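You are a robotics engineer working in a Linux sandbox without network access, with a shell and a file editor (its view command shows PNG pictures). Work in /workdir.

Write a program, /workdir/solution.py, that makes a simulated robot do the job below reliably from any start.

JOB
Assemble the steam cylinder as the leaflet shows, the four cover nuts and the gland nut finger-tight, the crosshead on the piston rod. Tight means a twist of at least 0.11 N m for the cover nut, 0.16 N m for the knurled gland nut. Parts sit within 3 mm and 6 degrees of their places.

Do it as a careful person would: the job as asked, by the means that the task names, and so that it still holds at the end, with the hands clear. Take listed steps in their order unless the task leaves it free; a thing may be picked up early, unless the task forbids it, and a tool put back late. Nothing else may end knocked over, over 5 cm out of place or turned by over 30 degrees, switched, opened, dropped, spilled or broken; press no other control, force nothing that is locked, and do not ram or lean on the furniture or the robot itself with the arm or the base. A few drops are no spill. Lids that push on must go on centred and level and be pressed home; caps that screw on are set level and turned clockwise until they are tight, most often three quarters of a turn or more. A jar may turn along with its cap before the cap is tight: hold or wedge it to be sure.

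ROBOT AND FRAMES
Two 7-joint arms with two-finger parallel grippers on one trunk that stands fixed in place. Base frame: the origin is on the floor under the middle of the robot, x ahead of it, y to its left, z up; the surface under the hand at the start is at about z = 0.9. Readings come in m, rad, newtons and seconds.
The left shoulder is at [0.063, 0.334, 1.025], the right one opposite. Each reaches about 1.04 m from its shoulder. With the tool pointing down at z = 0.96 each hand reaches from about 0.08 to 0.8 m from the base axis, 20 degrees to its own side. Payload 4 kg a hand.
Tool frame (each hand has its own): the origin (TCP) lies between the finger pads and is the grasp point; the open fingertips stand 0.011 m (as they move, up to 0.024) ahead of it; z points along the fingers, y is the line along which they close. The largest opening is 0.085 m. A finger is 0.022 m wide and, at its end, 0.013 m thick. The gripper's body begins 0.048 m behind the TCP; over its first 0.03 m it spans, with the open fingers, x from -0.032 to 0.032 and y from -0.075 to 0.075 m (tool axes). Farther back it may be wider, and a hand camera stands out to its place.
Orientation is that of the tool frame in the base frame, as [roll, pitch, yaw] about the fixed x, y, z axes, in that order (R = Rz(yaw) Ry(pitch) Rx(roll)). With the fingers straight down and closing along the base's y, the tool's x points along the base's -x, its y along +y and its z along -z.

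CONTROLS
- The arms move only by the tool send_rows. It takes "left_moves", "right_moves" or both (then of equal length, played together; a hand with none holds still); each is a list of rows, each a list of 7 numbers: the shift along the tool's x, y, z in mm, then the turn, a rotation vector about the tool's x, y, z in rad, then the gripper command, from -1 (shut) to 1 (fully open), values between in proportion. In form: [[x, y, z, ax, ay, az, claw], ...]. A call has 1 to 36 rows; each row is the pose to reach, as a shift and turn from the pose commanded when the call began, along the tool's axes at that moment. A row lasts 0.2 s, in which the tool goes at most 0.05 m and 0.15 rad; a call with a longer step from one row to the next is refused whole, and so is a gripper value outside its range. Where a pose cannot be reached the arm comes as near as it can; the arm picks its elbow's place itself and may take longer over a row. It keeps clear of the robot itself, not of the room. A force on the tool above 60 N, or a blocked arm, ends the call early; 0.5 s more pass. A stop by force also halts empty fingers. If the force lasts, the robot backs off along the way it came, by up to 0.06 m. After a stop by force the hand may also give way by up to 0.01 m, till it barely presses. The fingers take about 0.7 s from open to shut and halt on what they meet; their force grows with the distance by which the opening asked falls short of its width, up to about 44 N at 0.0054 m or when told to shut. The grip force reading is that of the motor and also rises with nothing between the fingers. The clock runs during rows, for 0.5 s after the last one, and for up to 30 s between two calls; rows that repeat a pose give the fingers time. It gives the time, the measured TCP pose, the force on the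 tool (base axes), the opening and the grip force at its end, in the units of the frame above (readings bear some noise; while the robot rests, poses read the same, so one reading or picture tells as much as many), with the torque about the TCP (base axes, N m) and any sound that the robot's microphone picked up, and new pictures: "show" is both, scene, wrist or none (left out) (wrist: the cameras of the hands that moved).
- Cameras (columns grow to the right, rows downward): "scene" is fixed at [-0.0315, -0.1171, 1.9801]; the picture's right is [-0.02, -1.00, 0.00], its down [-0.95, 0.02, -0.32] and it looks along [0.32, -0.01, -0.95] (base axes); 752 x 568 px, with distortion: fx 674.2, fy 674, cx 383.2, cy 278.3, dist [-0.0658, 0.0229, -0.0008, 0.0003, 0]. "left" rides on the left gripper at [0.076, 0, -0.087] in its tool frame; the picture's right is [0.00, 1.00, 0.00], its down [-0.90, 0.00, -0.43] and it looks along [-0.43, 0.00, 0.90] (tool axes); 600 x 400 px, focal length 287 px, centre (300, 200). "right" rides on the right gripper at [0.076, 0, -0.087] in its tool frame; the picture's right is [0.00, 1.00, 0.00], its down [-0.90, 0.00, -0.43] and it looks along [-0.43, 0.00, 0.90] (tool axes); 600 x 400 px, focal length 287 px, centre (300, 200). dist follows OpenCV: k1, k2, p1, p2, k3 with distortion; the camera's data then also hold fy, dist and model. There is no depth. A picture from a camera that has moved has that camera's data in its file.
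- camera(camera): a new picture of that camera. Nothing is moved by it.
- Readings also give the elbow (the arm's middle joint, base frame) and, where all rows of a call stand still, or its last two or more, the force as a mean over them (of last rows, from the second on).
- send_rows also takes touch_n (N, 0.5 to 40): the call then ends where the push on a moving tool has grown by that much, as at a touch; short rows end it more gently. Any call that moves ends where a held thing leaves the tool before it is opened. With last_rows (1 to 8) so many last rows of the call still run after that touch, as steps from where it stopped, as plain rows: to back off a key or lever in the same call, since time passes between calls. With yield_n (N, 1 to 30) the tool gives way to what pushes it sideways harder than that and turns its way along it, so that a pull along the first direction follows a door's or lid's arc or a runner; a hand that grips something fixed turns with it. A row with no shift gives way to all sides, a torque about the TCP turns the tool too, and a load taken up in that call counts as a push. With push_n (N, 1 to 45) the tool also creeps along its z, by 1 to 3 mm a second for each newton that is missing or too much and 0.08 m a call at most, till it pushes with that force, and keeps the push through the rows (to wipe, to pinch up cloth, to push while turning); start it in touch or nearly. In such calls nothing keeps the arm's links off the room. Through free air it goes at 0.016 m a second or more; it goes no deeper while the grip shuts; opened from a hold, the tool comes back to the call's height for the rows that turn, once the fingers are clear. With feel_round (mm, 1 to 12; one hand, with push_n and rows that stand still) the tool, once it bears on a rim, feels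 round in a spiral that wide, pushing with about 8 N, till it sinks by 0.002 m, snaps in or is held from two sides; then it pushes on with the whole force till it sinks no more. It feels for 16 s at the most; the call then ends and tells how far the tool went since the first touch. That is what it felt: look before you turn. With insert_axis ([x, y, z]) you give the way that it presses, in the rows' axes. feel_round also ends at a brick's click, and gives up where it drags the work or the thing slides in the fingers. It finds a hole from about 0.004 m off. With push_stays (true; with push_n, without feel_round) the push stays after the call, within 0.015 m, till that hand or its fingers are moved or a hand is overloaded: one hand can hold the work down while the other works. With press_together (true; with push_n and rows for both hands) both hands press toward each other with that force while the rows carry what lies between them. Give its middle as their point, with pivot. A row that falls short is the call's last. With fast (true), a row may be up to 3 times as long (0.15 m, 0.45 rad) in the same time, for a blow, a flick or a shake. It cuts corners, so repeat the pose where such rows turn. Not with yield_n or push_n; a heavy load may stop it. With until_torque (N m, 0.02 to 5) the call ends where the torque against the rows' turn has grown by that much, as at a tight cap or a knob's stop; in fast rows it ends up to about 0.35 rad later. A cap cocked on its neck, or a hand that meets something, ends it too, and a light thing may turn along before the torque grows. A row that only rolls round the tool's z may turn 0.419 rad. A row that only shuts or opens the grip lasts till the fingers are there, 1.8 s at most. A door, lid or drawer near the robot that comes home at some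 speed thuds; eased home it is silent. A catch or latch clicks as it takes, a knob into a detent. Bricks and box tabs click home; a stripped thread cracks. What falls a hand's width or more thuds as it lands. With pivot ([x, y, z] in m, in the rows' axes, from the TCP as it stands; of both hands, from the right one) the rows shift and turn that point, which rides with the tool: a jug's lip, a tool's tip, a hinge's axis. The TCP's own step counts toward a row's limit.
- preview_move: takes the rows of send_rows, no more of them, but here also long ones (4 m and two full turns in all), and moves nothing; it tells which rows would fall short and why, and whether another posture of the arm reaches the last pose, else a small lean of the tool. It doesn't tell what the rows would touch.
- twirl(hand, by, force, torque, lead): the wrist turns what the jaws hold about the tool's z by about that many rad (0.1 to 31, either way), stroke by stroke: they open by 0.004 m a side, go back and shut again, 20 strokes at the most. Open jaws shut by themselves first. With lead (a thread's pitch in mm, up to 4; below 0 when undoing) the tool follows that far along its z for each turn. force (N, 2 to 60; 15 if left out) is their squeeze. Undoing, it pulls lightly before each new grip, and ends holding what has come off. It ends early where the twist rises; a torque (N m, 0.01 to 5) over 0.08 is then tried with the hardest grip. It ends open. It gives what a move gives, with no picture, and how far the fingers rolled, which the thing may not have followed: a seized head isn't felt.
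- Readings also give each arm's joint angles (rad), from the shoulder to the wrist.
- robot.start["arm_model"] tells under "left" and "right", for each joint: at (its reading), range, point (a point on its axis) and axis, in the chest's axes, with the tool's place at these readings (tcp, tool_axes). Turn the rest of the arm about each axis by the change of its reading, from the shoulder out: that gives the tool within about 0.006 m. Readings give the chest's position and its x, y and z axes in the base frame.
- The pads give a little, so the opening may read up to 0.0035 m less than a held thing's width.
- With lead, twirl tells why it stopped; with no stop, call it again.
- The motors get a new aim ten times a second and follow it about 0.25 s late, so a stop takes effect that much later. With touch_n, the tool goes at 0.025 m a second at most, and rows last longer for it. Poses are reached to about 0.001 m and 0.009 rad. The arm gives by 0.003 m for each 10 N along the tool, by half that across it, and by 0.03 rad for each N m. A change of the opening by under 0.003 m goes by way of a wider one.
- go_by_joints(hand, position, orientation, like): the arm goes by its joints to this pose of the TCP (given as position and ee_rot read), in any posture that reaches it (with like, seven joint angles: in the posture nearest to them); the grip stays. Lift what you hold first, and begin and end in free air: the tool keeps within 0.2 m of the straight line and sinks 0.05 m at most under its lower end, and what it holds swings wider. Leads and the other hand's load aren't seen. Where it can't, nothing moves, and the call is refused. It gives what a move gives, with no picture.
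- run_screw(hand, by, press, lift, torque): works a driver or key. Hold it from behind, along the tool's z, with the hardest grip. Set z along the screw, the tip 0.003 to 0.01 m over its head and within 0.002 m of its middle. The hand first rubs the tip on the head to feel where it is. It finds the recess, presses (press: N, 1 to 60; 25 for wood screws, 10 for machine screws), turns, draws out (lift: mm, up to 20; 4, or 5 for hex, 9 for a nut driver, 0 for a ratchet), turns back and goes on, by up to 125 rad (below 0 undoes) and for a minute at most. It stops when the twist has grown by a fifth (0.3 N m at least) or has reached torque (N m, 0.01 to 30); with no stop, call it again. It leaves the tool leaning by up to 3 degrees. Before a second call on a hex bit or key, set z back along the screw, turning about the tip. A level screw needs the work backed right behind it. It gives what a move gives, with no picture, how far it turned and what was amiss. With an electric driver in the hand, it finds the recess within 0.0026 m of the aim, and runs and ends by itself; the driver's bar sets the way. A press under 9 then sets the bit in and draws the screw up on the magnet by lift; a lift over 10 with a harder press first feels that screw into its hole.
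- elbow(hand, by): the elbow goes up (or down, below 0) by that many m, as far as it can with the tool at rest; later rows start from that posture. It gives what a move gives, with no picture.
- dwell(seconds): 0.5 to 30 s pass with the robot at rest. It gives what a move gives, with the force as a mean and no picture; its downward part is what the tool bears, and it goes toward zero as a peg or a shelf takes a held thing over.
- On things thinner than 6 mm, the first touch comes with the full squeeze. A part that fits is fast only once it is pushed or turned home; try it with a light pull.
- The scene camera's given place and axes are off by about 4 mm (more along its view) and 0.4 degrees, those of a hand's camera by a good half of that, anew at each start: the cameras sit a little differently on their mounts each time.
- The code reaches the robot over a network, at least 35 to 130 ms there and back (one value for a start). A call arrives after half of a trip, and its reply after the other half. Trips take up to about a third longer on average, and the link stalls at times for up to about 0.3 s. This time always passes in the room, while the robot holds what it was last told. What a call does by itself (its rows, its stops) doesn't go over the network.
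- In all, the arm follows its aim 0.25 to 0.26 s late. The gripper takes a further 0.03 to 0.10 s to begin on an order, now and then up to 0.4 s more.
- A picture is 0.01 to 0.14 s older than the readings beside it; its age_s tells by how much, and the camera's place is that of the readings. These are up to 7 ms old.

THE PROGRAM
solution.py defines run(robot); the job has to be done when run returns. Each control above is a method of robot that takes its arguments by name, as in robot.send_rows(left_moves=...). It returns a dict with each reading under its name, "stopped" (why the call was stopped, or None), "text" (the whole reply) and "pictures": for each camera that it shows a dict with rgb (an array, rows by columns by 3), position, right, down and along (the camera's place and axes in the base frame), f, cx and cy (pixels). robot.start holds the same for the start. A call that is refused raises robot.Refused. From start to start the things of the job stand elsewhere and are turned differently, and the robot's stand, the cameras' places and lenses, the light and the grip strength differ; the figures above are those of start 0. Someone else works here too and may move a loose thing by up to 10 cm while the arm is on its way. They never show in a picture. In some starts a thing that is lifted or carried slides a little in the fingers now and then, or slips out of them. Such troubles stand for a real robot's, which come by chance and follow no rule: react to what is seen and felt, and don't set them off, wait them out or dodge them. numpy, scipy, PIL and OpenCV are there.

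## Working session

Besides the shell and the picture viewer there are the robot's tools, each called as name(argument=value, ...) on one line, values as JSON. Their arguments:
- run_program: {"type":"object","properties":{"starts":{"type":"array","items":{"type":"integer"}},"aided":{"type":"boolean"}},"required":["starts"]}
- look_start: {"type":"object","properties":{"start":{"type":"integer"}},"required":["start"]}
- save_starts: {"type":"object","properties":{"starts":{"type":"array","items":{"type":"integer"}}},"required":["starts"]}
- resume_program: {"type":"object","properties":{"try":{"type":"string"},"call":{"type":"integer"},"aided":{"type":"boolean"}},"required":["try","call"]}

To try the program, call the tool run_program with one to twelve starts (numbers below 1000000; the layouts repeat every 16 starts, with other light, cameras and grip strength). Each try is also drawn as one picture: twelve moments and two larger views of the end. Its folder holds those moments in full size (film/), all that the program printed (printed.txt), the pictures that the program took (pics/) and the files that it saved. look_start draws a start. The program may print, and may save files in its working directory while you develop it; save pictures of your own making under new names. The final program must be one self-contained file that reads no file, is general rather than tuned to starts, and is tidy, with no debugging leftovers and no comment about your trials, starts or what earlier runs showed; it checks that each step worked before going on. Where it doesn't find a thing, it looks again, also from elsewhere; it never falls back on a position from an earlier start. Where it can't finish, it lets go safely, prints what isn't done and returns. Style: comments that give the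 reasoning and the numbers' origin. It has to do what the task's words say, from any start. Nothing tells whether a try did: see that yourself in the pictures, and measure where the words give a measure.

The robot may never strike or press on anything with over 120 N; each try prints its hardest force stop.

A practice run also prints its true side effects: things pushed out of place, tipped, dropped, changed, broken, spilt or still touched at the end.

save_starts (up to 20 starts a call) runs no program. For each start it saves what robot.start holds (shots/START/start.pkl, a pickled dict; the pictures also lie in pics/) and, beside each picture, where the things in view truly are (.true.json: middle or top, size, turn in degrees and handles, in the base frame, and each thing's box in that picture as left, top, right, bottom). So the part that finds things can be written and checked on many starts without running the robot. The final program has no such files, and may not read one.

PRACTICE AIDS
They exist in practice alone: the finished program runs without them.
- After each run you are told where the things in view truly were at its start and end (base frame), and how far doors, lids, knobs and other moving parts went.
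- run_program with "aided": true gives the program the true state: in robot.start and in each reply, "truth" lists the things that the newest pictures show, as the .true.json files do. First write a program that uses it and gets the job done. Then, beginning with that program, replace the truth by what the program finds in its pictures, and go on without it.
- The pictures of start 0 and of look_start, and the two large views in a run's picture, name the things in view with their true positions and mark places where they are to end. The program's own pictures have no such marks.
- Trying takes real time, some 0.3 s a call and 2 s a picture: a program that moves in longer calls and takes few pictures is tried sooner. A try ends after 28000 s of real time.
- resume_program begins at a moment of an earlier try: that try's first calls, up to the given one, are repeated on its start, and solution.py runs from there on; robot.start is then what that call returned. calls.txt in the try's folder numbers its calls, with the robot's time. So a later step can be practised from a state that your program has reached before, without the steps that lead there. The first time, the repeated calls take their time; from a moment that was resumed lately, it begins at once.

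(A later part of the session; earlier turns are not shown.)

```bash
cd /workdir; cat src/c_view.py src/c_wfit.py
```

```text
# ---------------------------------------------------------------------------------- pictures

EDGE_BINS = 8       # directions into which edges are sorted


def given_pose(picture):
    axes = np.stack([picture["right"], picture["down"], picture["along"]], 1)
    return pose(picture["position"], Rotation.from_matrix(axes).as_matrix())


class Lens:
    """How a camera is said to sit on its hand, and by how much that is wrong."""

    def __init__(self, picture, tool):
        self.mount = np.linalg.inv(tool) @ given_pose(picture)
        self.error = np.eye(4)


class View:
    """A picture from a hand camera, with the places and directions of its edges."""

    def __init__(self, picture, lens, opening):
        self.lens, self.opening = lens, opening
        self.given = given_pose(picture)
        self.tool = self.given @ np.linalg.inv(lens.mount)
        self.focal = picture["f"]
        self.centre = np.array([picture["cx"], picture["cy"]]) - 0.5    # pixel 0 spans 0 to 1
        self.free = np.ones(picture["rgb"].shape[:2], np.uint8)         # not behind the fingers
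        for piece in finger_pieces(opening):
            corners = carried(self.tool @ piece.frame, lattice(*[(-h, h) for h in piece.half]))
            cv2.fillConvexPoly(self.free, cv2.convexHull(self.project(corners).astype(np.int32)), 0)
        self.free = cv2.erode(self.free, np.ones((7, 7)), borderValue=0)
        # Logarithms make a contrast the same in light and shade. The two colour differences
        # count double: grey steel on pale wood differs in little else.
        red, green, blue = np.log(picture["rgb"].astype(np.float32) + 8).transpose(2, 0, 1)
        tones = [(red + green + blue) / 3, 2 * (red - blue), 2 * green - red - blue]
        self._tones = np.dstack([cv2.GaussianBlur(tone, (0, 0), blur) * 4000     # as small integers
                                 for tone, blur in zip(tones, (0.6, 1.1, 1.1))]).astype(np.int16)
        self._evidence = {}

    @property
    def camera(self):
        return self.given @ self.lens.error

    @property
    def eye(self):
        return self.camera[:3, 3]

    def project(self, points):
        points = within(self.camera, points)
        return points[..., :2] / np.maximum(points[..., 2:], 0.01) * self.focal + self.centre

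    def on_plane(self, pixels, height):
        camera = self.camera
        rays = np.c_[(pixels - self.centre) / self.focal, np.ones(len(pixels))] @ camera[:3, :3].T
        return camera[:3, 3] + rays * (height - camera[2, 3]) / rays[:, 2:]

    def shows(self, points):
        """Whether points are in the picture and not behind a finger. The camera lies in the plane
        midway between the fingers, so they cannot hide what is between them."""
        pixels = self.project(points)
        inside = (np.abs(pixels - self.centre) < self.centre - 3).all(-1)
        pixels = (pixels * inside[..., None]).round().astype(int)
        between = np.abs(within(self.tool, points)[..., 1]) < self.opening / 2 - MM
        return inside & ((self.free[pixels[..., 1], pixels[..., 0]] > 0) | between)

    def sharpness(self, point):
        """Pixels to the square mm: the weight of this view against others."""
        return np.float32(self.focal * MM / length(point - self.eye)) ** 2

    def sample(self, pixels):
        """The three tones at these pixels."""
        return cv2.remap(self._tones, pixels.astype(np.float32), None, cv2.INTER_CUBIC,
                         borderMode=cv2.BORDER_REPLICATE) / np.float32(4000)

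    def evidence(self, slack):
        """For each direction and pixel, from 0 to 255: is there such an edge within `slack` px?"""
        if slack not in self._evidence:
            tones = self._tones / np.float32(4000)
            dx, dy = (cv2.Sobel(tones, -1, *order, scale=1 / 8) for order in ((1, 0), (0, 1)))
            double = ((dx + 1j * dy) ** 2).sum(-1)      # twice the angle, so that signs drop out
            size, angle = np.sqrt(np.abs(double)), np.angle(double) / 2
            grid = np.mgrid[:size.shape[0], :size.shape[1]][::-1].astype(np.float32)
            step = np.stack([np.cos(angle), np.sin(angle)])
            crest = np.all([size >= cv2.remap(size, *(grid + way * step), cv2.INTER_LINEAR)
                            for way in (-1, 1)], 0)
            strength = edge_strength(size) * crest * self.free * np.float32(255)
            sides = np.cos(2 * angle), np.sin(2 * angle)
            maps = []
            for double in np.arange(EDGE_BINS, dtype=np.float32) * np.float32(2 * np.pi / EDGE_BINS):
                near = strength * np.maximum(sides[0] * np.cos(double) + sides[1] * np.sin(double), 0) ** 2
                for _ in range(slack):
                    near = np.maximum(near, cv2.dilate(near, np.ones((3, 3))) * 0.6 ** (1 / slack))
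                maps.append(near)
            # In clutter, such as print, there are edges of all directions: they prove little.
            self._evidence[slack] = np.maximum(maps - 0.6 * np.mean(maps, 0), 0).astype(np.uint8)
        return self._evidence[slack]

    def edge_normals(self, points, tangents):
        pixels = self.project(points)
        along = unit(self.project(points + MM * tangents) - pixels)
        return pixels, along[..., ::-1] * (1, -1)

    def nearest_edges(self, pixels, normals, slack):
        """How far along its normal each pixel is from a like edge, and how sure that edge is."""
        steps = np.arange(-2 * slack - 1, 2 * slack + 1.1, 0.5)
        lines = pixels[:, None] + normals[:, None] * steps[:, None]
        sideways = normals[:, None, ::-1] * (0.75, -0.75)
        left, right = np.split(self.sample(np.vstack([lines + sideways, lines - sideways])), 2)
        across = length((left + right)[:, 2:] - (left + right)[:, :-2]) / 2
        along = length(left - right)[:, 1:-1] / 1.5
        before, size, after = across[:, :-2], across[:, 1:-1], across[:, 2:]
        crest = (size >= before) & (size > after)
        offsets = steps[2:-2] + 0.25 * crest * (after - before) / (2 * size - before - after + 1e-9)
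        sure = (crest * edge_strength(np.maximum(size - along[:, 1:-1], 0))
                * np.exp(-0.5 * (offsets / slack) ** 2))
        best = np.arange(len(pixels)), sure.argmax(1)
        return offsets[best], sure[best]

    def plan(self, grid):
        """The grain of the bench at the points of a grid, and where the picture shows it."""
        pixels = self.project(grid).astype(np.float32)
        grey = self.sample(pixels)[..., 0]
        shown = cv2.remap(self.free, pixels, None, cv2.INTER_NEAREST)
        return cv2.GaussianBlur(grey, (0, 0), 0.8) - cv2.GaussianBlur(grey, (0, 0), 4), shown


def edge_strength(step):
    """From 0 to 1. Wood grain changes a tone by up to 0.02 a pixel, a part's edge by 0.05 or more."""
    return step ** 2 / (step ** 2 + np.float32(0.04) ** 2)


def grain_matches(views, bench, slack):
    """Spots of the bench's grain seen in two views: rows of the views' numbers and the pixels."""
    middle = np.mean([view.on_plane(view.centre[None], bench.height)[0] for view in views], 0)
    grid = (middle + lattice(spread(0.3, MM), spread(0.36, MM), 0)).reshape(601, 721, 3)
    half, rim = 14, 14 + slack
    plans = [view.plan(grid) for view in views]
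    shown = [cv2.erode(plan[1], np.ones((2 * rim + 1,) * 2), borderValue=0) for plan in plans]
    matches = []
    for first, (grain, _) in enumerate(plans):
        corners = cv2.goodFeaturesToTrack(np.clip(grain, -0.06, 0.06), 120, 0.02, half,
                                          mask=shown[first], blockSize=15)
        if corners is None:
            continue
        columns, rows = corners[:, 0].astype(int).T
        bare = bench.distance(grid[rows, columns] + 0.02 * Z) > 0.019
        for row, column, second in ((*spot, second) for spot in zip(rows[bare], columns[bare])
                                    for second in range(len(views)) if second != first):
            if not shown[second][row, column]:
                continue
            likeness = cv2.matchTemplate(
                plans[second][0][row - rim:row + rim + 1, column - rim:column + rim + 1],
                grain[row - half:row + half + 1, column - half:column + half + 1], cv2.TM_CCOEFF_NORMED)
            peak = np.array(np.unravel_index(likeness.argmax(), likeness.shape))
            if likeness.max() < 0.8 or peak.min() == 0 or peak.max() == 2 * slack:
                continue
            top = likeness[peak[0] - 1:peak[0] + 2, peak[1] - 1:peak[1] + 2]
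            slope = np.array([top[2, 1] - top[0, 1], top[1, 2] - top[1, 0]]) / 2
            skew = (top[2, 2] + top[0, 0] - top[0, 2] - top[2, 0]) / 4
            bend = np.array([[np.diff(top[:, 1], 2)[0], skew], [skew, np.diff(top[1], 2)[0]]])
            if np.linalg.eigvalsh(bend).max() < -0.02:      # a peak, not a ridge along the grain
                shift = np.r_[peak - slack - np.linalg.solve(bend, slope), 0] * MM
                matches.append([first, second, *views[first].project(grid[row, column]),
                                *views[second].project(grid[row, column] + shift)])
    return np.array(matches).reshape(-1, 6)


def calibrate(views, bench):
    """Find the error of a camera's mount: the one with which all its views agree on the bench.
    Tells whether they then agree to 0.5 mm."""
    lens, error = views[0].lens, np.zeros(6)
    for slack in (9, 3):
        matches = grain_matches(views, bench, slack)

        def misfits(error):
            lens.error = pose(error[:3] * MM, turn(error[3:] * MM))
            spots = np.zeros((2, len(matches), 3))
            for end, (number, view) in itertools.product((0, 1), enumerate(views)):
                own = matches[:, end] == number
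                spots[end, own] = view.on_plane(matches[own, 2 + 2 * end:4 + 2 * end], bench.height)
            # The brief gives the error's size, about 2 mm and 4 mrad; that steadies a poor fit.
            return np.r_[(spots[0] - spots[1])[:, :2].ravel() / MM, error * 0.03]

        result = least_squares(misfits, error, loss="cauchy", f_scale=0.3)
        error = result.x
        misfits(error)
    return len(matches) > 40 and np.median(np.abs(result.fun)) < 0.5


# ----------------------------------------------------------------------- fitting to pictures

# How far a thing may be from where it is expected: x, y, z (m) and the turns about them (rad).
RESTING = np.array([5 * MM, 5 * MM, 0.1 * MM, 0.001, 0.001, 0.3])
LEANING = np.array([5 * MM, 5 * MM, 2 * MM, 0.3, 0.3, 0.3])
# A score is the share of a model's edges that the pictures bear out. The thing itself scores 0.55
# to 0.9; knots, pegs and print stay under 0.5. A faint fit will do just where the thing is expected.
FAINT, LIKELY, CERTAIN = 0.38, 0.5, 0.62


def upright(shape, step):
    """The ways in which a shape may stand, about `step` (rad) apart."""
    return np.array([turn(yaw * Z) @ turn(flip * np.pi * X) for flip in range(1 + shape.flips)
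                     for yaw in np.arange(0, max(shape.period, step) - 1e-6, step)])


def leaning(shape, fineness):
    """The ways in which it may lean or lie, on a face or on a corner, and toward more sides the longer it is."""
    bearings = fineness * max(6, int(shape.half[2] / (3 * MM)))
    yaws = np.linspace(0, shape.period, 2 if shape.reach < 0.05 else 8, endpoint=False)
    return np.array([turn(heading(bearing) * tilt) @ turn((bearing + yaw) * Z)
                     for tilt in shape.tilts for yaw in np.unique(yaws)
                     for bearing in np.arange(bearings) * 2 * np.pi / bearings])


def rough_scores(shape, rotations, places, views, bench, slack):
    """How well the shape, resting on each place in each attitude, fits the edges in the views.
    The places lie close together, so that one outline serves for them all."""
    lift = shape.depth(rotations)[:, None] * Z
    total, weight = np.zeros((2, len(rotations), len(places)), np.float32)
    for view in views:
        shown = np.arange(len(places))
        if shape.reach < 0.1:               # a large thing may show in part though its middle does not
            tops = places + lift.mean(0) + shape.height / 4 * Z
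            shown = np.flatnonzero(view.shows(tops))
            if len(shown):
                _, cells, cell = np.unique(np.round(tops[shown] / 0.012) @ (1, 1e3, 1e6), True, True)
                shown = shown[~bench.hides(tops[shown[cells]], view.eye)[cell]]
        if not len(shown):
            continue
        middle, camera = places[shown].mean(0) + lift, view.camera
        sights = np.einsum("ai,aij->aj", unit(view.eye - middle), rotations)
        outlines = np.array([shape.rough_outline(sight) for sight in sights])
        points, tangents = np.einsum("aij,akmj->kami", rotations, outlines)
        normals = view.edge_normals(points + middle[:, None], tangents)[1]
        bins = np.round(np.arctan2(normals[..., 1], normals[..., 0]) / np.pi * EDGE_BINS) % EDGE_BINS
        offsets = ((points + lift[:, None]) @ camera[:3, :3]).astype(np.float32)[:, None]
        anchors = within(camera, places[shown]).astype(np.float32)[:, None]
        x, y, z = (offsets[..., axis] + anchors[..., axis] for axis in range(3))
        scale = np.float32(view.focal) / np.maximum(z, 0.05)
        (rows, columns), sharpness = view.free.shape, view.sharpness(middle[0])
        pixels = (np.clip(y * scale + np.float32(rows / 2), 0, rows - 1).astype(np.int32) * columns
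                  + np.clip(x * scale + np.float32(columns / 2), 0, columns - 1).astype(np.int32))
        evidence = view.evidence(2 ** np.searchsorted([1.5, 3], slack * np.sqrt(sharpness) / MM))
        total[:, shown] += sharpness / 255 * evidence.take(
            pixels + bins.astype(np.int32)[:, None] * rows * columns).mean(-1, np.float32)
        weight[:, shown] += sharpness * view.free.take(pixels).mean(-1, np.float32)
    return total / (weight + 0.15)          # what is hardly seen at all scores low


def peaks(shape, rotations, places, views, bench, step):
    """Of places that lie `step` apart, those where the shape fits best, in that order."""
    scores = np.zeros(len(places))
    tiles = np.floor(places / 0.11) @ (1, 1e3, 0)
    for tile in np.unique(tiles):
        scores[tiles == tile] = rough_scores(shape, rotations, places[tiles == tile], views, bench,
                                             0.6 * step).max(0)
    while scores.max(initial=0) > 0.1:
        place = places[scores.argmax()]
        scores[length(places - place) < min(shape.reach, 0.03)] = 0
        yield place


def refine(thing, views, bench, leeway, slack=2 * MM, axes=np.eye(3)):
    """The thing, moved until its edges lie on those in the views, with its score.
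    `leeway` counts along and about `axes`; edges are looked for up to about `slack` away."""
    body = carried(thing.frame, thing.shape.skin[::7])
    shares = {view: view.shows(body).mean() for view in views}
    sights = []
    for view in sorted(views, key=lambda view: -view.sharpness(thing.middle) * shares[view])[:6]:
        if shares[view] > 0:
            points, tangents = thing.shape.outline(within(thing.frame, view.eye))
            shown = view.shows(carried(thing.frame, points))
            shown[shown] = ~bench.hides(carried(thing.frame, points[shown]), view.eye, but=[thing])
            if shown.mean() > 0.15:
                sights.append((view, points[shown], tangents[shown],
                               view.sharpness(thing.middle) * shown.mean()))
    thing, moved = Thing(thing.shape, thing.frame), np.zeros(6)
    for reach in (slack, slack, (slack + MM) / 3, 0.0, 0.0):
        normal, right, total = np.diag(leeway ** -2.0), -moved / leeway ** 2, 0.0
        for view, points, tangents, worth in sights:
            points = carried(thing.frame, points)
            pixels, normals = view.edge_normals(points, tangents @ thing.frame[:3, :3].T)
            scale = view.focal / within(view.camera, points)[:, 2].mean()
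            offsets, sure = view.nearest_edges(pixels, normals, max(1, int(np.ceil(reach * scale))))
            pull = ((view.project(points + MM * axes.T[:, None]) - pixels) * normals).sum(-1).T / MM
            slopes = np.c_[pull, np.cross((points - thing.middle) @ axes, pull)]
            normal += slopes.T * sure @ slopes
            right += slopes.T * sure @ offsets
            total += worth * sure.mean()
        change = np.linalg.solve(normal, right)
        moved += change
        rotation = turn(axes @ change[3:]) @ thing.frame[:3, :3]
        thing.frame = pose(thing.middle + axes @ change[:3] - rotation @ thing.shape.middle, rotation)
    thing.score = total / (sum(sight[3] for sight in sights) + 0.15)
    return thing


def fit(shape, rotations, places, views, bench, leeway):
    """The shape on the best of these close places, in the best of these attitudes, refined."""
    scores = rough_scores(shape, rotations, places, views, bench, 1.2 * MM)
    attitude, place = np.unravel_index(scores.argmax(), scores.shape)
    rotation = rotations[attitude]
    frame = pose(places[place] + shape.depth(rotation) * Z - rotation @ shape.middle, rotation)
    return refine(Thing(shape, frame), views, bench, leeway)


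def fit_near(shape, place, half, views, bench):
    """The best fit within `half` of a place: standing, or else leaning if that is clearly better."""
    places = place + lattice(spread(half, max(MM, half / 8)), spread(half, max(MM, half / 8)), 0)
    thing = fit(shape, upright(shape, min(10 * DEG, 6 * MM / shape.reach)), places, views, bench, RESTING)
    if thing.score > CERTAIN or not len(shape.tilts):
        return thing
    half = max(half, min(shape.reach / 2, 0.02))
    lowest = bench.ground(place + lattice(*[spread(shape.reach, shape.reach)] * 2, 0))[:, 2].min()
    places = place * (1, 1, 0) + lattice(spread(half, half / 5), spread(half, half / 5), lowest)
    tipped = fit(shape, leaning(shape, 2), places, views, bench, LEANING)
    return tipped if tipped.score > thing.score + 0.05 else thing


def is_reddish(part, views, bench):
    """Whether a flat ring's face is of bronze or copper, on which red is over twice blue. On black
    packing, shaped like the bush, and on the steel flange, shaped like the gasket, they are equal."""
    radius = (part.shape.solids[0].half[0] + part.shape.holes[0].half[0]) / 2
    face = carried(part.frame, radius * heading(np.arange(12) * 30 * DEG) + part.shape.height * Z)
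    tones = np.concatenate([view.sample(view.project(face)[None])[
        0, view.shows(face) & ~bench.hides(face, view.eye, [part]), 1] for view in views])
    return len(tones) > 0 and np.median(tones) > 2 * np.log(1.5)


def find(shape, count, middle, half, views, bench, least=LIKELY):
    """Look for up to `count` things of a shape within `half` (x, y) of a place; add them to the bench.
    A search for packing rings also turns up the neck bush."""
    step, found = np.clip(shape.reach / 6, 2 * MM, 6 * MM), []
    for rotations, step in ((upright(shape, 30 * DEG), step), (leaning(shape, 1), 1.7 * step)):
        places, options = bench.vacant(middle, half, step), []
        if len(found) == count or not len(rotations):
            break
        if shape is GASKET:                 # it may lie on the rails of its stand, which it hides
            places = np.vstack([places, places + STAND.height * Z])
        for place in itertools.islice(peaks(shape, rotations, places, views, bench, step), 4 + 3 * count):
            thing = fit_near(shape, place, step, views, bench)
            if shape is not GASKET or is_reddish(thing, views, bench):
                options.append(thing)
            if sum(thing.score > CERTAIN for thing in options) == count - len(found):
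                break
        for thing in sorted(options, key=lambda thing: -thing.score):
            if thing.score > least and len(found) < count and all(
                    other.distance(thing.middle) > 0 for other in found):
                if shape is RING and is_reddish(thing, views, bench):
                    thing = refine(Thing(BUSH, thing.frame), views, bench, RESTING)
                found.append(thing)
                bench.things.append(thing)
    return found
```

```bash
cd /workdir; cat src/d_arm.py src/e_grasp.py
```

```text
# --------------------------------------------------------------------------------------- arms

CAMERA_PLACE = np.array([0.076, 0, -0.087])     # in the tool frame, from the brief
CAMERA_SLANT = np.arcsin(0.43)                  # between its view and the fingers
WIDE_OPEN = 0.085
HIGH = BENCH_HEIGHT + 0.32      # fingertips above the tallest thing, the 265 mm leaflet


class Arm:
    """One arm with its gripper and camera. `aim` is the commanded pose, `tool` the measured one."""

    def __init__(self, robot, side, bench):
        self.robot, self.side, self.bench = robot, side, bench
        self.sign = 1 if side == "left" else -1     # the right arm's joints 1, 5, 7 count backwards
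        model = robot.start["arm_model"][side]
        chest = np.array(robot.start["chest position"])
        base, shoulder, _, elbow, _, wrist, _ = np.array(model["point"]) + chest
        self.shoulder = np.r_[base[:2], shoulder[2]]
        self.upper, self.fore = length(elbow - shoulder), length(wrist - elbow)
        self.hand = length(model["tcp"] + chest - wrist)
        self.limits = np.array(model["range"])[:, 1]
        self.held = None                            # the part in the fingers, placed in the tool frame
        self.pinch = self.held_width = self.source = None       # how it was taken, and from where
        self._read(robot.start)
        self.aim, self.opening = self.tool, WIDE_OPEN
        self.lens = Lens(robot.start["pictures"][side], self.tool)

    def _read(self, reply):
        def own(name):
            return np.array(reply[f"{self.side}_{name}"])
        self.tool = pose(own("position"), Rotation.from_euler("xyz", own("ee_rot")).as_matrix())
        self.force, self.torque = own("force"), own("torque")
        self.width, self.angles, self.elbow = float(own("gripper_width")), own("joint angles"), own("elbow")
        self.stopped = reply["stopped"]

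    def joints(self, frames):
        """Joint angles for tool poses with the elbow straight up, and whether each is in reach.
        With the elbow up, no link but the hand comes down among the things on the bench."""
        frames = np.asarray(frames)
        wrist = frames[..., :3, 3] - self.hand * frames[..., :3, 2] - self.shoulder
        span, bearing = length(wrist), np.arctan2(wrist[..., 1], wrist[..., 0])
        bend = np.arccos(np.clip((span ** 2 - self.upper ** 2 - self.fore ** 2)
                                 / (2 * self.upper * self.fore), -1, 1))
        lift = np.arccos(wrist[..., 2] / span) - np.arctan2(self.fore * np.sin(bend),
                                                            self.upper + self.fore * np.cos(bend))
        forearm = Rotation.from_euler("ZY", np.stack([bearing, lift + bend], -1)).as_matrix()
        rest = np.swapaxes(forearm, -1, -2) @ frames[..., :3, :3]
        twist = np.arctan2(rest[..., 1, 2], rest[..., 0, 2])
        nod = np.arccos(np.clip(rest[..., 2, 2], -1, 1))
        roll = np.arctan2(-rest[..., 2, 1], rest[..., 2, 0])
        # Margins to the joints' stops, to the stretched arm and to the straight wrist: near any
        # of them the arm swings its elbow out to keep up.
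        fine = ((bend > 0.4) & (bend < self.limits[3] - 0.08) & (np.abs(twist) < 1.5) & (nod > 0.3)
                & (nod < self.limits[5] - 0.04) & (np.abs(roll) < self.limits[6] - 0.2))
        return np.stack([-self.sign * bearing, lift, 0 * lift, bend, self.sign * twist, nod,
                         self.sign * roll], -1), fine

    def reaches(self, frames):
        return self.joints(frames)[1]

    def roll_of(self, frames):
        """The last joint's angle, counted about the tool's z."""
        return self.sign * self.joints(frames)[0][..., 6]

    def with_roll(self, frame, roll):
        return frame @ spun(roll - self.roll_of(frame))

    # ---- plain moves

    def _send(self, rows, **options):
        claw = np.clip(2 * self.opening / WIDE_OPEN - 1, -1, 1)
        rows = [[*map(float, row), float(claw)] for row in rows]
        self._read(self.robot.send_rows(**{f"{self.side}_moves": rows}, **options))

    def follow(self, frames, **options):
        """Pass through the poses, one per row. Tells whether the last one was come to."""
        for first in range(0, len(frames), 36):
            part, start = frames[first:first + 36], self.aim
            self._send([np.r_[within(start, frame[:3, 3]) / MM, turn_between(start, frame)]
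                        for frame in part], **options)
            self.aim = part[-1]
            if self.stopped:
                self.aim = self.tool
                if "row's line" in self.stopped:    # after a touch the aim stays on the path
                    way = unit(part[-1][:3, 3] - start[:3, 3])
                    self.aim = shifted(start, way * (way @ (self.tool - start)[:3, 3]))
                return False
        return True

    def line(self, goal, step=0.03, **options):
        """Go straight to a pose, `step` per row."""
        shift, twist = (goal - self.aim)[:3, 3], turn_between(self.aim, goal)
        count = max(1, int(np.ceil(max(length(shift) / step, length(twist) / 0.14))))
        return self.follow([shifted(self.aim, shift * part) @ pose(rotation=turn(twist * part))
                            for part in np.arange(1, count + 1) / count], **options)

    def shift(self, vector, **options):
        return self.line(shifted(self.aim, vector), **options)

    def grip(self, opening):
        self.opening = opening
        self._send([np.zeros(6)])
        if self.stopped:
            self.aim = self.tool

    def settle(self, goal, point=np.zeros(3)):
        """Go to a pose and nudge till a point that rides with the tool is right, seen from above:
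        friction in the joints leaves the hand up to 1 mm off."""
        offset = np.zeros(3)
        for _ in range(5):
            self.line(shifted(goal, offset), step=0.01)
            error = (carried(goal, point) - carried(self.tool, point)) * (1, 1, 0)
            if length(error) < 0.5 * MM:
                break
            offset = 0.5 * offset + 0.8 * error

    def touch(self, way, force):
        """Shift by `way` at 10 mm/s, at most till the push has grown by `force`; True at a touch."""
        return not self.shift(way, step=2 * MM, touch_n=force)

    def feel_round(self, force):
        """Push down and spiral out to 4 mm, till the held part finds its way on."""
        self._send([np.zeros(6)] * 2, push_n=force, feel_round=4)
        self.aim = self.tool

    def rub(self, way, force):
        """Shift by `way` at 10 mm/s while pressing along the fingers."""
        self.shift(way, step=2 * MM, push_n=force)
        self.aim = self.tool

    def withdraw(self, distance):
        if distance > MM:
            self.line(backed(self.aim, distance), step=0.012)

    def holds(self):
        return abs(self.width - self.held_width) < 3.5 * MM

    def check_hold(self):
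        if not self.holds():
            raise Trouble(f"the {self.held.shape.name} has slipped out of the fingers")

    def release(self):
        self.held = None
        self.grip(self.pinch.opening)

    def unwind(self, goal):
        """Roll back to a pose on the same axis; the last joint never goes through its stop."""
        self.roll(self.roll_of(goal) - self.roll_of(self.aim), within(self.aim, goal[:3, 3])[2])
        if length((self.aim - goal)[:3, 3]) > 0.3 * MM or length(turn_between(self.aim, goal)) > 0.004:
            self.line(goal)

    def twist(self, readings):
        """The torque against a clockwise roll, as the mean of readings that scatter by 0.03 N m."""
        torques = [self.torque]
        while len(torques) < readings:
            self._read(self.robot.dwell(seconds=0.5))
            torques.append(self.torque)
        return -np.mean(torques, 0) @ self.tool[:3, 2]

    def roll(self, angle, sink=0.0, **options):
        """Turn about the fingers' axis, sinking along it. A row that hardly shifts may turn 0.419 rad."""
        count = 1 + int(abs(angle) / (0.41 if abs(sink) < 0.3 * MM * abs(angle) else 0.14))
        self._send([np.array([0, 0, sink / MM, 0, 0, angle]) * (row + 1) / count
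                    for row in range(count)], **options)
        self.aim = self.tool if self.stopped else self.aim @ pose(sink * Z, turn(angle * Z))
        return not self.stopped

    def look(self):
        return View(self.robot.camera(camera=self.side)["pictures"][self.side], self.lens, self.width)

    # ---- planned moves

    def cloud(self):
        """Points on the hand and on what it holds, as in hand_points."""
        hand = hand_points(max(self.opening, self.width))
        if self.held is None:
            return hand
        load = carried(self.held.frame, self.held.shape.skin)
        return np.vstack([hand, np.c_[load, np.full(len(load), 2 * MM)]])

    def _leg(self, start, end):
        """Rows along a straight line, with the last joint turning evenly, never through its stop."""
        rolls = self.roll_of([start, end])
        shift = (end - start)[:3, 3]
        swing = length(end[:3, 2] - start[:3, 2]) + abs(rolls[1] - rolls[0])
        count = max(1, int(np.ceil(max(length(shift) / 0.04, swing / 0.13))))
        while True:
            frames = [self.with_roll(pointed(shifted(start, shift * part),
                                             unit(start[:3, 2] + (end - start)[:3, 2] * part)),
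                                     rolls[0] + (rolls[1] - rolls[0]) * part)
                      for part in np.arange(1, count) / count] + [end]
            if max(length(turn_between(a, b)) for a, b in zip([start] + frames, frames)) < 0.147:
                return frames
            count += 1 + count // 8

    def _raised(self, frame, height, like=None):
        """A pose with the fingers down above `frame`, drawn in toward the shoulder till in reach.
        Its last joint stands as at `frame`, or at `like`."""
        roll = np.clip(self.roll_of(frame if like is None else like), -2.8, 2.8)
        place = frame[:3, 3] - frame[:3, 2] * np.clip(height - frame[2, 3], 0, 0.1)
        place[2] = max(place[2], height)
        towards = unit((self.shoulder - place) * (1, 1, 0))
        options = [self.with_roll(pose(place + towards * pull, FINGERS_DOWN), roll)
                   for pull in np.arange(0, 0.2, 0.02)]
        return options[np.argmax(self.reaches(options))]

    def _rows(self, corners, cloud, room):
        """Rows from corner to corner, or None if they leave the arm's reach or come nearer than
        `room` to anything."""
        frames = [frame for a, b in zip(corners, corners[1:]) if not np.allclose(a, b, atol=1e-4)
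                  for frame in self._leg(a, b)] or corners[-1:]
        if not self.reaches(frames[-1:] + frames[1:]).all():
            return None
        poses = np.array([(shifted(b, (a - b)[:3, 3] / 2) @ pose(rotation=turn(turn_between(b, a) / 2)), b)
                          for a, b in zip(corners[:1] + frames, frames)]).reshape(-1, 4, 4)
        # At speed the hand cuts corners. So it needs more room once it is no longer over either
        # end, and takes half steps where it has little.
        away = np.min([length(poses[:, :2, 3] - end[:2, 3]) for end in (corners[0], corners[-1])], 0)
        rooms = self.bench.clearance(poses, cloud)
        if (rooms < np.minimum(room + np.maximum(away - 0.05, 0) / 8, 0.018)).any():
            return None
        return list(poses[(rooms < 0.012) | (np.arange(len(poses)) % 2 == 1)])

    def route(self, goal):
        """The lowest way to the goal that stays in reach and clear of all things, or None."""
        cloud, ends = self.cloud(), (self.aim, goal)
        room = min(0.008, self.bench.clearance(ends, cloud).min() - MM)
        lowest = self.bench.headroom + cloud[:, 2].max()
        heights = lowest + np.array([0, 0.045, 0.09, 0.13, 0.17, 0.22])
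        direct = length((goal - self.aim)[:2, 3]) < 0.08 or min(end[2, 3] for end in ends) > lowest
        for corners in [[]] * int(direct) + [[self._raised(end, height) for end in ends] for height in heights]:
            frames = self._rows([self.aim, *corners, goal], cloud, room)
            if frames:
                return frames
        for room in (room, min(room, 3 * MM)):
            exits = [self._way_out(end, heights, cloud, room) for end in ends]
            frames = all(exits) and self._rows([self.aim, *exits[0], *exits[1][::-1], goal], cloud, room)
            if frames:
                return frames
        return None

    def _way_out(self, end, heights, cloud, room):
        """Corners from a pose to one high up near the body, or None. Far out the arm cannot rise
        above the leaflet, and in a tight place the hand has to edge out before it may turn."""
        firsts = [end, backed(end, 0.06)] + [shifted(end, rise * Z + 0.02 * heading(side * 45 * DEG))
                                             for rise in (0.08, 0.03) for side in range(8)]
        for first in (first for first in firsts if self._rows([end, first], cloud, room)):
            for height, aside in itertools.product(heights, (0, 0.12, -0.12)):
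                corners = [first, self._raised(first, height),
                           self._raised(pose((0.27, end[1, 3] + aside, HIGH), FINGERS_DOWN), HIGH, end)]
                if self._rows([end, *corners], cloud, room):
                    return corners
        return None

    def travel(self, goal):
        """Go to the goal by a clear route and come to rest; False if there is no such route."""
        frames = self.route(goal)
        if frames is None:
            return False
        frames.append(goal)
        for first in range(0, len(frames), 24):
            if not self.follow(frames[first:first + 24]):
                raise Trouble(f"the {self.side} arm was stopped on its way: {self.stopped}")
            if self.elbow_drift() > 0.06:
                self._read(self.robot.elbow(hand=self.side, by=0.3))
        if length((self.tool - goal)[:3, 3]) > 2.5 * MM or length(turn_between(self.tool, goal)) > 0.02:
            self.aim = self.tool                    # the commanded pose was not quite the one believed
            self.line(goal)
        return True

    def elbow_drift(self):
        """How far the elbow is from straight up. It wanders as the arm follows rows."""
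        bearing, lift = self.joints(self.aim)[0][:2]
        return length(self.shoulder - self.elbow
                      + self.upper * (np.sin(lift) * heading(-self.sign * bearing) + np.cos(lift) * Z))

    def straighten(self):
        """Take the posture that `joints` expects. The hand strays meanwhile, so it must be high up."""
        angles = self.joints(self.aim)[0]
        if np.abs(self.angles - angles).max() > 0.4:
            self._read(self.robot.go_by_joints(
                hand=self.side, position=self.aim[:3, 3].tolist(), like=angles.tolist(),
                orientation=Rotation.from_matrix(self.aim[:3, :3]).as_euler("xyz").tolist()))

    def viewpoints(self, target, azimuth, distance, slant=CAMERA_SLANT):
        """Tool poses in reach that show the target, the nearest first to the view asked for:
        from `distance`, facing `azimuth`, at `slant` from straight down."""
        options = []
        for swing, tip, back in itertools.product(np.arange(-60, 61, 20) * DEG,
                                                  np.array([0, -12, 12]) * DEG, (0, 0.04, -0.04, 0.08)):
            rotation = turn((azimuth + swing) * Z) @ turn((CAMERA_SLANT - slant - tip) * Y) @ FINGERS_DOWN
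            # The target is put 6 degrees above the picture's middle, well clear of the fingers.
            sight = turn((6 * DEG - CAMERA_SLANT) * Y) @ Z * (distance + back)
            options.append((abs(swing) + 2 * abs(tip) + 6 * abs(back),
                            pose(target - rotation @ (CAMERA_PLACE + sight), rotation)))
        frames = np.array([frame for _, frame in sorted(options, key=lambda option: option[0])])
        return frames[self.reaches(frames)]

    def look_at(self, target, azimuth, distance, slant):
        """A picture of the target from about the view asked for, or None if there is none to be had."""
        for frame in self.viewpoints(target, azimuth, distance, slant):
            # The piston, 145 mm high, may not have been found yet.
            if (frame[2, 3] > self.bench.height + 0.17 and self.bench.clearance([frame], self.cloud())[0] > 0.012
                    and self.travel(frame)):
                return self.look()
        return None

    def unfold(self):
        """From wherever the hand starts, with the bench still unknown, to a high pose near the body."""
        inward = unit((self.shoulder - self.aim[:3, 3]) * (1, 1, 0))
        self.shift(0.03 * inward + max(0, HIGH - 0.02 - self.aim[2, 3]) * Z)
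        self.line(self.with_roll(pose((0.27, self.sign * 0.25, HIGH), FINGERS_DOWN),
                                 np.clip(self.sign * self.angles[6], -2.5, 2.5)))
        self.straighten()

    def park(self):
        """Go up beside the own shoulder, where the other arm never comes."""
        place = np.r_[self.shoulder[:2] + (0.15, self.sign * 0.22), HIGH]
        if length(self.aim[:3, 3] - place) > 0.01 and not self.travel(
                self.with_roll(pose(place, FINGERS_DOWN), np.clip(self.roll_of(self.aim), -2.5, 2.5))):
            raise Trouble(f"the {self.side} arm has no clear way back")
        self.straighten()


# ------------------------------------------------------------------------------------- grasps

HOVER = 0.07            # the hand looks at a part from this far back before it takes it
STEEPEST = 52 * DEG     # the most that the fingers are leaned
CROSSING = 0.25         # how far a hand goes past the robot's middle, well short of the parked arm


class Pinch:
    """Two faces `width` apart by which a part can be held. Their middle is `height` above its
    underside and `radius` off its axis, toward one of the `bearings` along which the fingers close.
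    The fingertips reach `bite` past it. Given in mm and degrees."""

    def __init__(self, height, width, bite, bearings, radius=0, steady=True):
        self.height, self.width, self.bite, self.radius = np.array([height, width, bite, radius]) * MM
        self.bearings = np.array(bearings) * DEG
        self.steady = steady                    # good enough to fit the part with
        self.opening = self.width + 9 * MM      # on the way in


AROUND = range(0, 180, 15)
PINCHES = {
    # The gasket is wider than the hand opens: it is taken across its band, between two holes.
    GASKET: [Pinch(1, 32.7, 6, [quarter + off for quarter in range(0, 360, 90) for off in (0, -15, 15)], 45.65)],
    # By the rod; if the piston lies, close to its heavy end.
    PISTON: [Pinch(112, 14, 18, AROUND), Pinch(47, 14, 9, AROUND, steady=False)],
    COVER: [Pinch(32, 34, 9, AROUND)],          # by the stuffing box
    NUT: [Pinch(4, 17, 2.7, (0, 60, 120)), Pinch(4, 19.6, 2.7, AROUND, steady=False)],
    BUSH: [Pinch(4, 24, 2.7, AROUND)],
    RING: [Pinch(4, 24, 2.7, AROUND)],
    GLAND: [Pinch(7.5, 45, 3, AROUND)],
    # Fingers that come aslant meet the crosshead's slippers, which are wider than its body.
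    CROSSHEAD: [Pinch(38, 22, 10, [90]), Pinch(38, 44, 10, [0]), Pinch(34, 25.2, 10, [90], steady=False),
                Pinch(7, 25.6, 8, AROUND, steady=False)],
}


class Grasp:
    """A tool pose at which an arm takes a part. A `square` one leaves the part level and well
    inside the left hand, ready to be fitted; any other only serves to move it somewhere better.
    With one that `stands`, the hand can lean far enough to set the part upright."""

    def __init__(self, arm, pinch, tool, square, stands, cost):
        self.arm, self.pinch, self.tool = arm, pinch, tool
        self.square, self.stands, self.cost = square, stands, cost


def is_upright(part):
    return lean_of(part.frame) < 3 * DEG


def landed(part, height):
    """How a part comes to rest when it is let go on level ground."""
    frame = pointed(part.frame, Z) if lean_of(part.frame) < part.shape.rights else part.frame
    middle = part.middle * (1, 1, 0) + (height + part.shape.depth(frame[:3, :3])) * Z
    return Thing(part.shape, pose(middle - frame[:3, :3] @ part.shape.middle, frame[:3, :3]))


def workable(arm, tools):
    """Whether the arm can be at each pose and also hover behind it."""
    tools = np.asarray(tools)
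    return (arm.reaches(tools) & arm.reaches(backed(tools, HOVER))
            & (arm.sign * tools[..., 1, 3] > -CROSSING) & (tools[..., 2, 2] < -np.cos(STEEPEST)))


def attitudes(arm, part):
    """The plain grasp along each bearing, and the same with the hand pitched about that line."""
    shape = part.shape
    for pinch in PINCHES[shape]:
        # A tall part would swing in its usual pinch, or reach into the palm, if the hand were pitched.
        plain_only = shape in (GASKET, COVER) or (pinch.steady and shape.height > 0.05 and pinch.width < 0.03)
        pitches = [0] if plain_only else np.arange(-135, 136, 7.5) * DEG
        for bearing, flip, pitch in itertools.product(pinch.bearings, (-1, 1), pitches):
            contact = part.frame @ pose(
                pinch.radius * heading(bearing) + pinch.height * Z,
                turn((bearing + flip * np.pi / 2) * Z) @ FINGERS_DOWN @ turn(pitch * Y))
            tool, steep = backed(contact, fingertip(pinch.width) - pinch.bite), np.pi - lean_of(contact)
            if steep < STEEPEST and workable(arm, tool):
                square = arm.side == "left" and is_upright(part) and abs(pitch) < DEG and pinch.steady
                swing = abs(arm.roll_of(tool) - arm.roll_of(arm.aim))
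                stands = abs(pitch) < STEEPEST + shape.rights - 4 * DEG
                cost = ((abs(pitch) + steep / 2) / (15 * DEG) + 0.15 * swing + 2 * (not pinch.steady)
                        + 6 * (not stands) + 2 * (arm.side == "right"))
                yield Grasp(arm, pinch, tool, square, stands, cost)


def variants(plain):
    """The grasp with the part off the middle of the pads, or less deep between them."""
    least_bite = 0.1 * MM if plain.pinch.radius else plain.pinch.bite - 4 * MM     # the gasket is thin
    for slide, shallow in itertools.product(np.array([0, -3, 3, -6, 6]) * MM,
                                            np.linspace(0, plain.pinch.bite - least_bite, 4)):
        square = plain.square and abs(slide) < 5 * MM and (shallow < 2 * MM or plain.pinch.radius > 0)
        yield Grasp(plain.arm, plain.pinch, plain.tool @ pose((slide, 0, -shallow)), square, plain.stands,
                    plain.cost + (abs(slide) / 3 + shallow) / MM + 6 * (not square))


def side_room(tool, cloud, bench, but):
    """How far, 4, 2 or 1 mm, the hand may be off sideways on its way in to a pose; else 0."""
    for room in (4 * MM, 2 * MM, MM):
        if all(bench.clearance([shifted(backed(tool, back), room * side) for side in (X, -X, Y, -Y)],
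                               cloud, but).min() > 0.3 * MM for back in (0, 0.008, 0.02, 0.04, HOVER)):
            return room
    return 0


def best_grasp(arms, part, bench, only_square=False):
    """The cheapest grasp with room for the hand, open and shut, and with the part in view; or None.
    A unit of cost is 15 degrees of pitch, 3 mm off the pads' middle or 1 mm less depth."""
    best = None
    for plain in sorted((plain for arm in arms for plain in attitudes(arm, part)
                         if plain.square or not only_square), key=lambda plain: plain.cost):
        cloud = hand_points(plain.pinch.opening, plain.pinch.width)
        options = [grasp for grasp in variants(plain) if (grasp.square or not only_square)
                   and (best is None or grasp.cost < best.cost)]
        if not options or bench.clearance([backed(plain.tool, 4 * MM)], cloud, [part])[0] < -6 * MM:
            continue
        if part.distance(carried(plain.tool, cloud[cloud[:, 2] < -0.03, :3])).min() < 3 * MM:
            continue                # behind the pads, the hand must not touch the part either
        eye = carried(backed(plain.tool, HOVER), CAMERA_PLACE)
        hidden = bench.hides(carried(part.frame, part.shape.skin[::11]), eye, [part]).mean()
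        for grasp in sorted(options, key=lambda grasp: grasp.cost):
            grasp.cost += 8 * hidden
            if (best is None or grasp.cost < best.cost) and workable(grasp.arm, grasp.tool) and bench.clearance(
                    [grasp.tool], cloud, [part])[0] > 0.7 * MM:
                room = side_room(grasp.tool, cloud, bench, [part])
                grasp.cost += 8 * MM / room - 2 if room else np.inf
                if grasp.cost < (best.cost if best else np.inf):
                    best = grasp
    return best


def room_on_way_in(tools, cloud, bench, but, backs=(0, 0.02, 0.045, HOVER)):
    """For each pose, the least room that the hand has while it comes in along its fingers."""
    room = np.full(len(tools), np.inf)
    for back, first in itertools.product(backs, range(0, len(tools), 50)):
        open_ = first + np.flatnonzero(room[first:first + 50] > 0)
        if len(open_):
            room[open_] = np.minimum(room[open_], bench.clearance(backed(tools[open_], back), cloud, but))
    return room


def drags(arms, part, bench, chance):
    """For a part that the fingers cannot get round: an arm, a pose with a corner of its shut fingertips
    on the part or in its hole, and the 30 mm shift that draws the part into the open. The best come first;
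    `chance` decides between plans about as good, so that one that has failed is not repeated for ever."""
    column = part.middle + np.arange(0, part.shape.reach, 0.5 * MM)[:, None] * Z
    top, cloud = column[part.distance(column) <= 0][-1], hand_points(0.0)
    corners = lattice((-TIP_HALF, TIP_HALF), (-TIP_THICK, TIP_THICK), fingertip(0.0) / MM) * MM
    # Rolled aslant to its lean, the tip has one corner lowest, with both its edges rising from there.
    angles = np.arange(18) * 20 * DEG + chance.uniform(0, 20 * DEG)
    rotations = [turn(side * Z) @ turn(lean * DEG * Y) @ turn((roll + quarter) * DEG * Z) @ FINGERS_DOWN
                 for side, lean, roll, quarter in itertools.product(angles, (25, 38, 50), (30, 60), (0, 90, 180, 270))]
    tools = np.array([pose(top - rotation @ corners[(corners @ rotation[2]).argmin()], rotation)
                      for rotation in rotations])
    tools = tools[np.any([workable(arm, tools) for arm in arms], 0)]
    rooms = room_on_way_in(tools, cloud, bench, [part])
    tools, rooms = tools[rooms > 0], rooms[rooms > 0]
    body = carried(part.frame, part.shape.skin) + 2 * MM * Z
    around = lattice(spread(0.04, 0.01), spread(0.04, 0.01), bench.height + np.array([0.004, 0.1]))
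    plans = []
    for way in 0.03 * heading(angles) if len(tools) else ():
        blocked = np.mean([np.clip(-bench.distance(body + way * share, [part]).min(), 0, 0.01)
                           for share in (0.2, 0.6, 1)])
        crowded = np.mean(bench.distance(around + (top + way) * (1, 1, 0), [part]) < 0)
        ends = tools + pose(way) - pose()
        room = np.min([rooms, room_on_way_in((tools + ends) / 2, cloud, bench, [part], [2 * MM]),
                       room_on_way_in(ends, cloud, bench, [part])], 0)
        # The unit is 1 mm of room, which counts up to 4 mm. As much is lost for each 3 % of the ground
        # round the goal that is taken up, or 0.3 mm that the part would run into something. A hand that
        # leans the way it goes has its steep side against the hole's rim, and gains up to 2.5.
        worth = (np.minimum(room / MM, 4) - crowded / 0.03 - blocked / (0.3 * MM)
                 - 3.3 * tools[:, :3, 2] @ unit(way) + chance.uniform(0, 1, len(tools)))
        plans += [(worth[number] + (arm.side == "left"), arm, tools[number], way) for arm in arms
                  for number in np.flatnonzero((room > 0) & workable(arm, tools) & workable(arm, ends))]
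    return [plan[1:] for plan in sorted(plans, key=lambda plan: -plan[0])[:20]]
```

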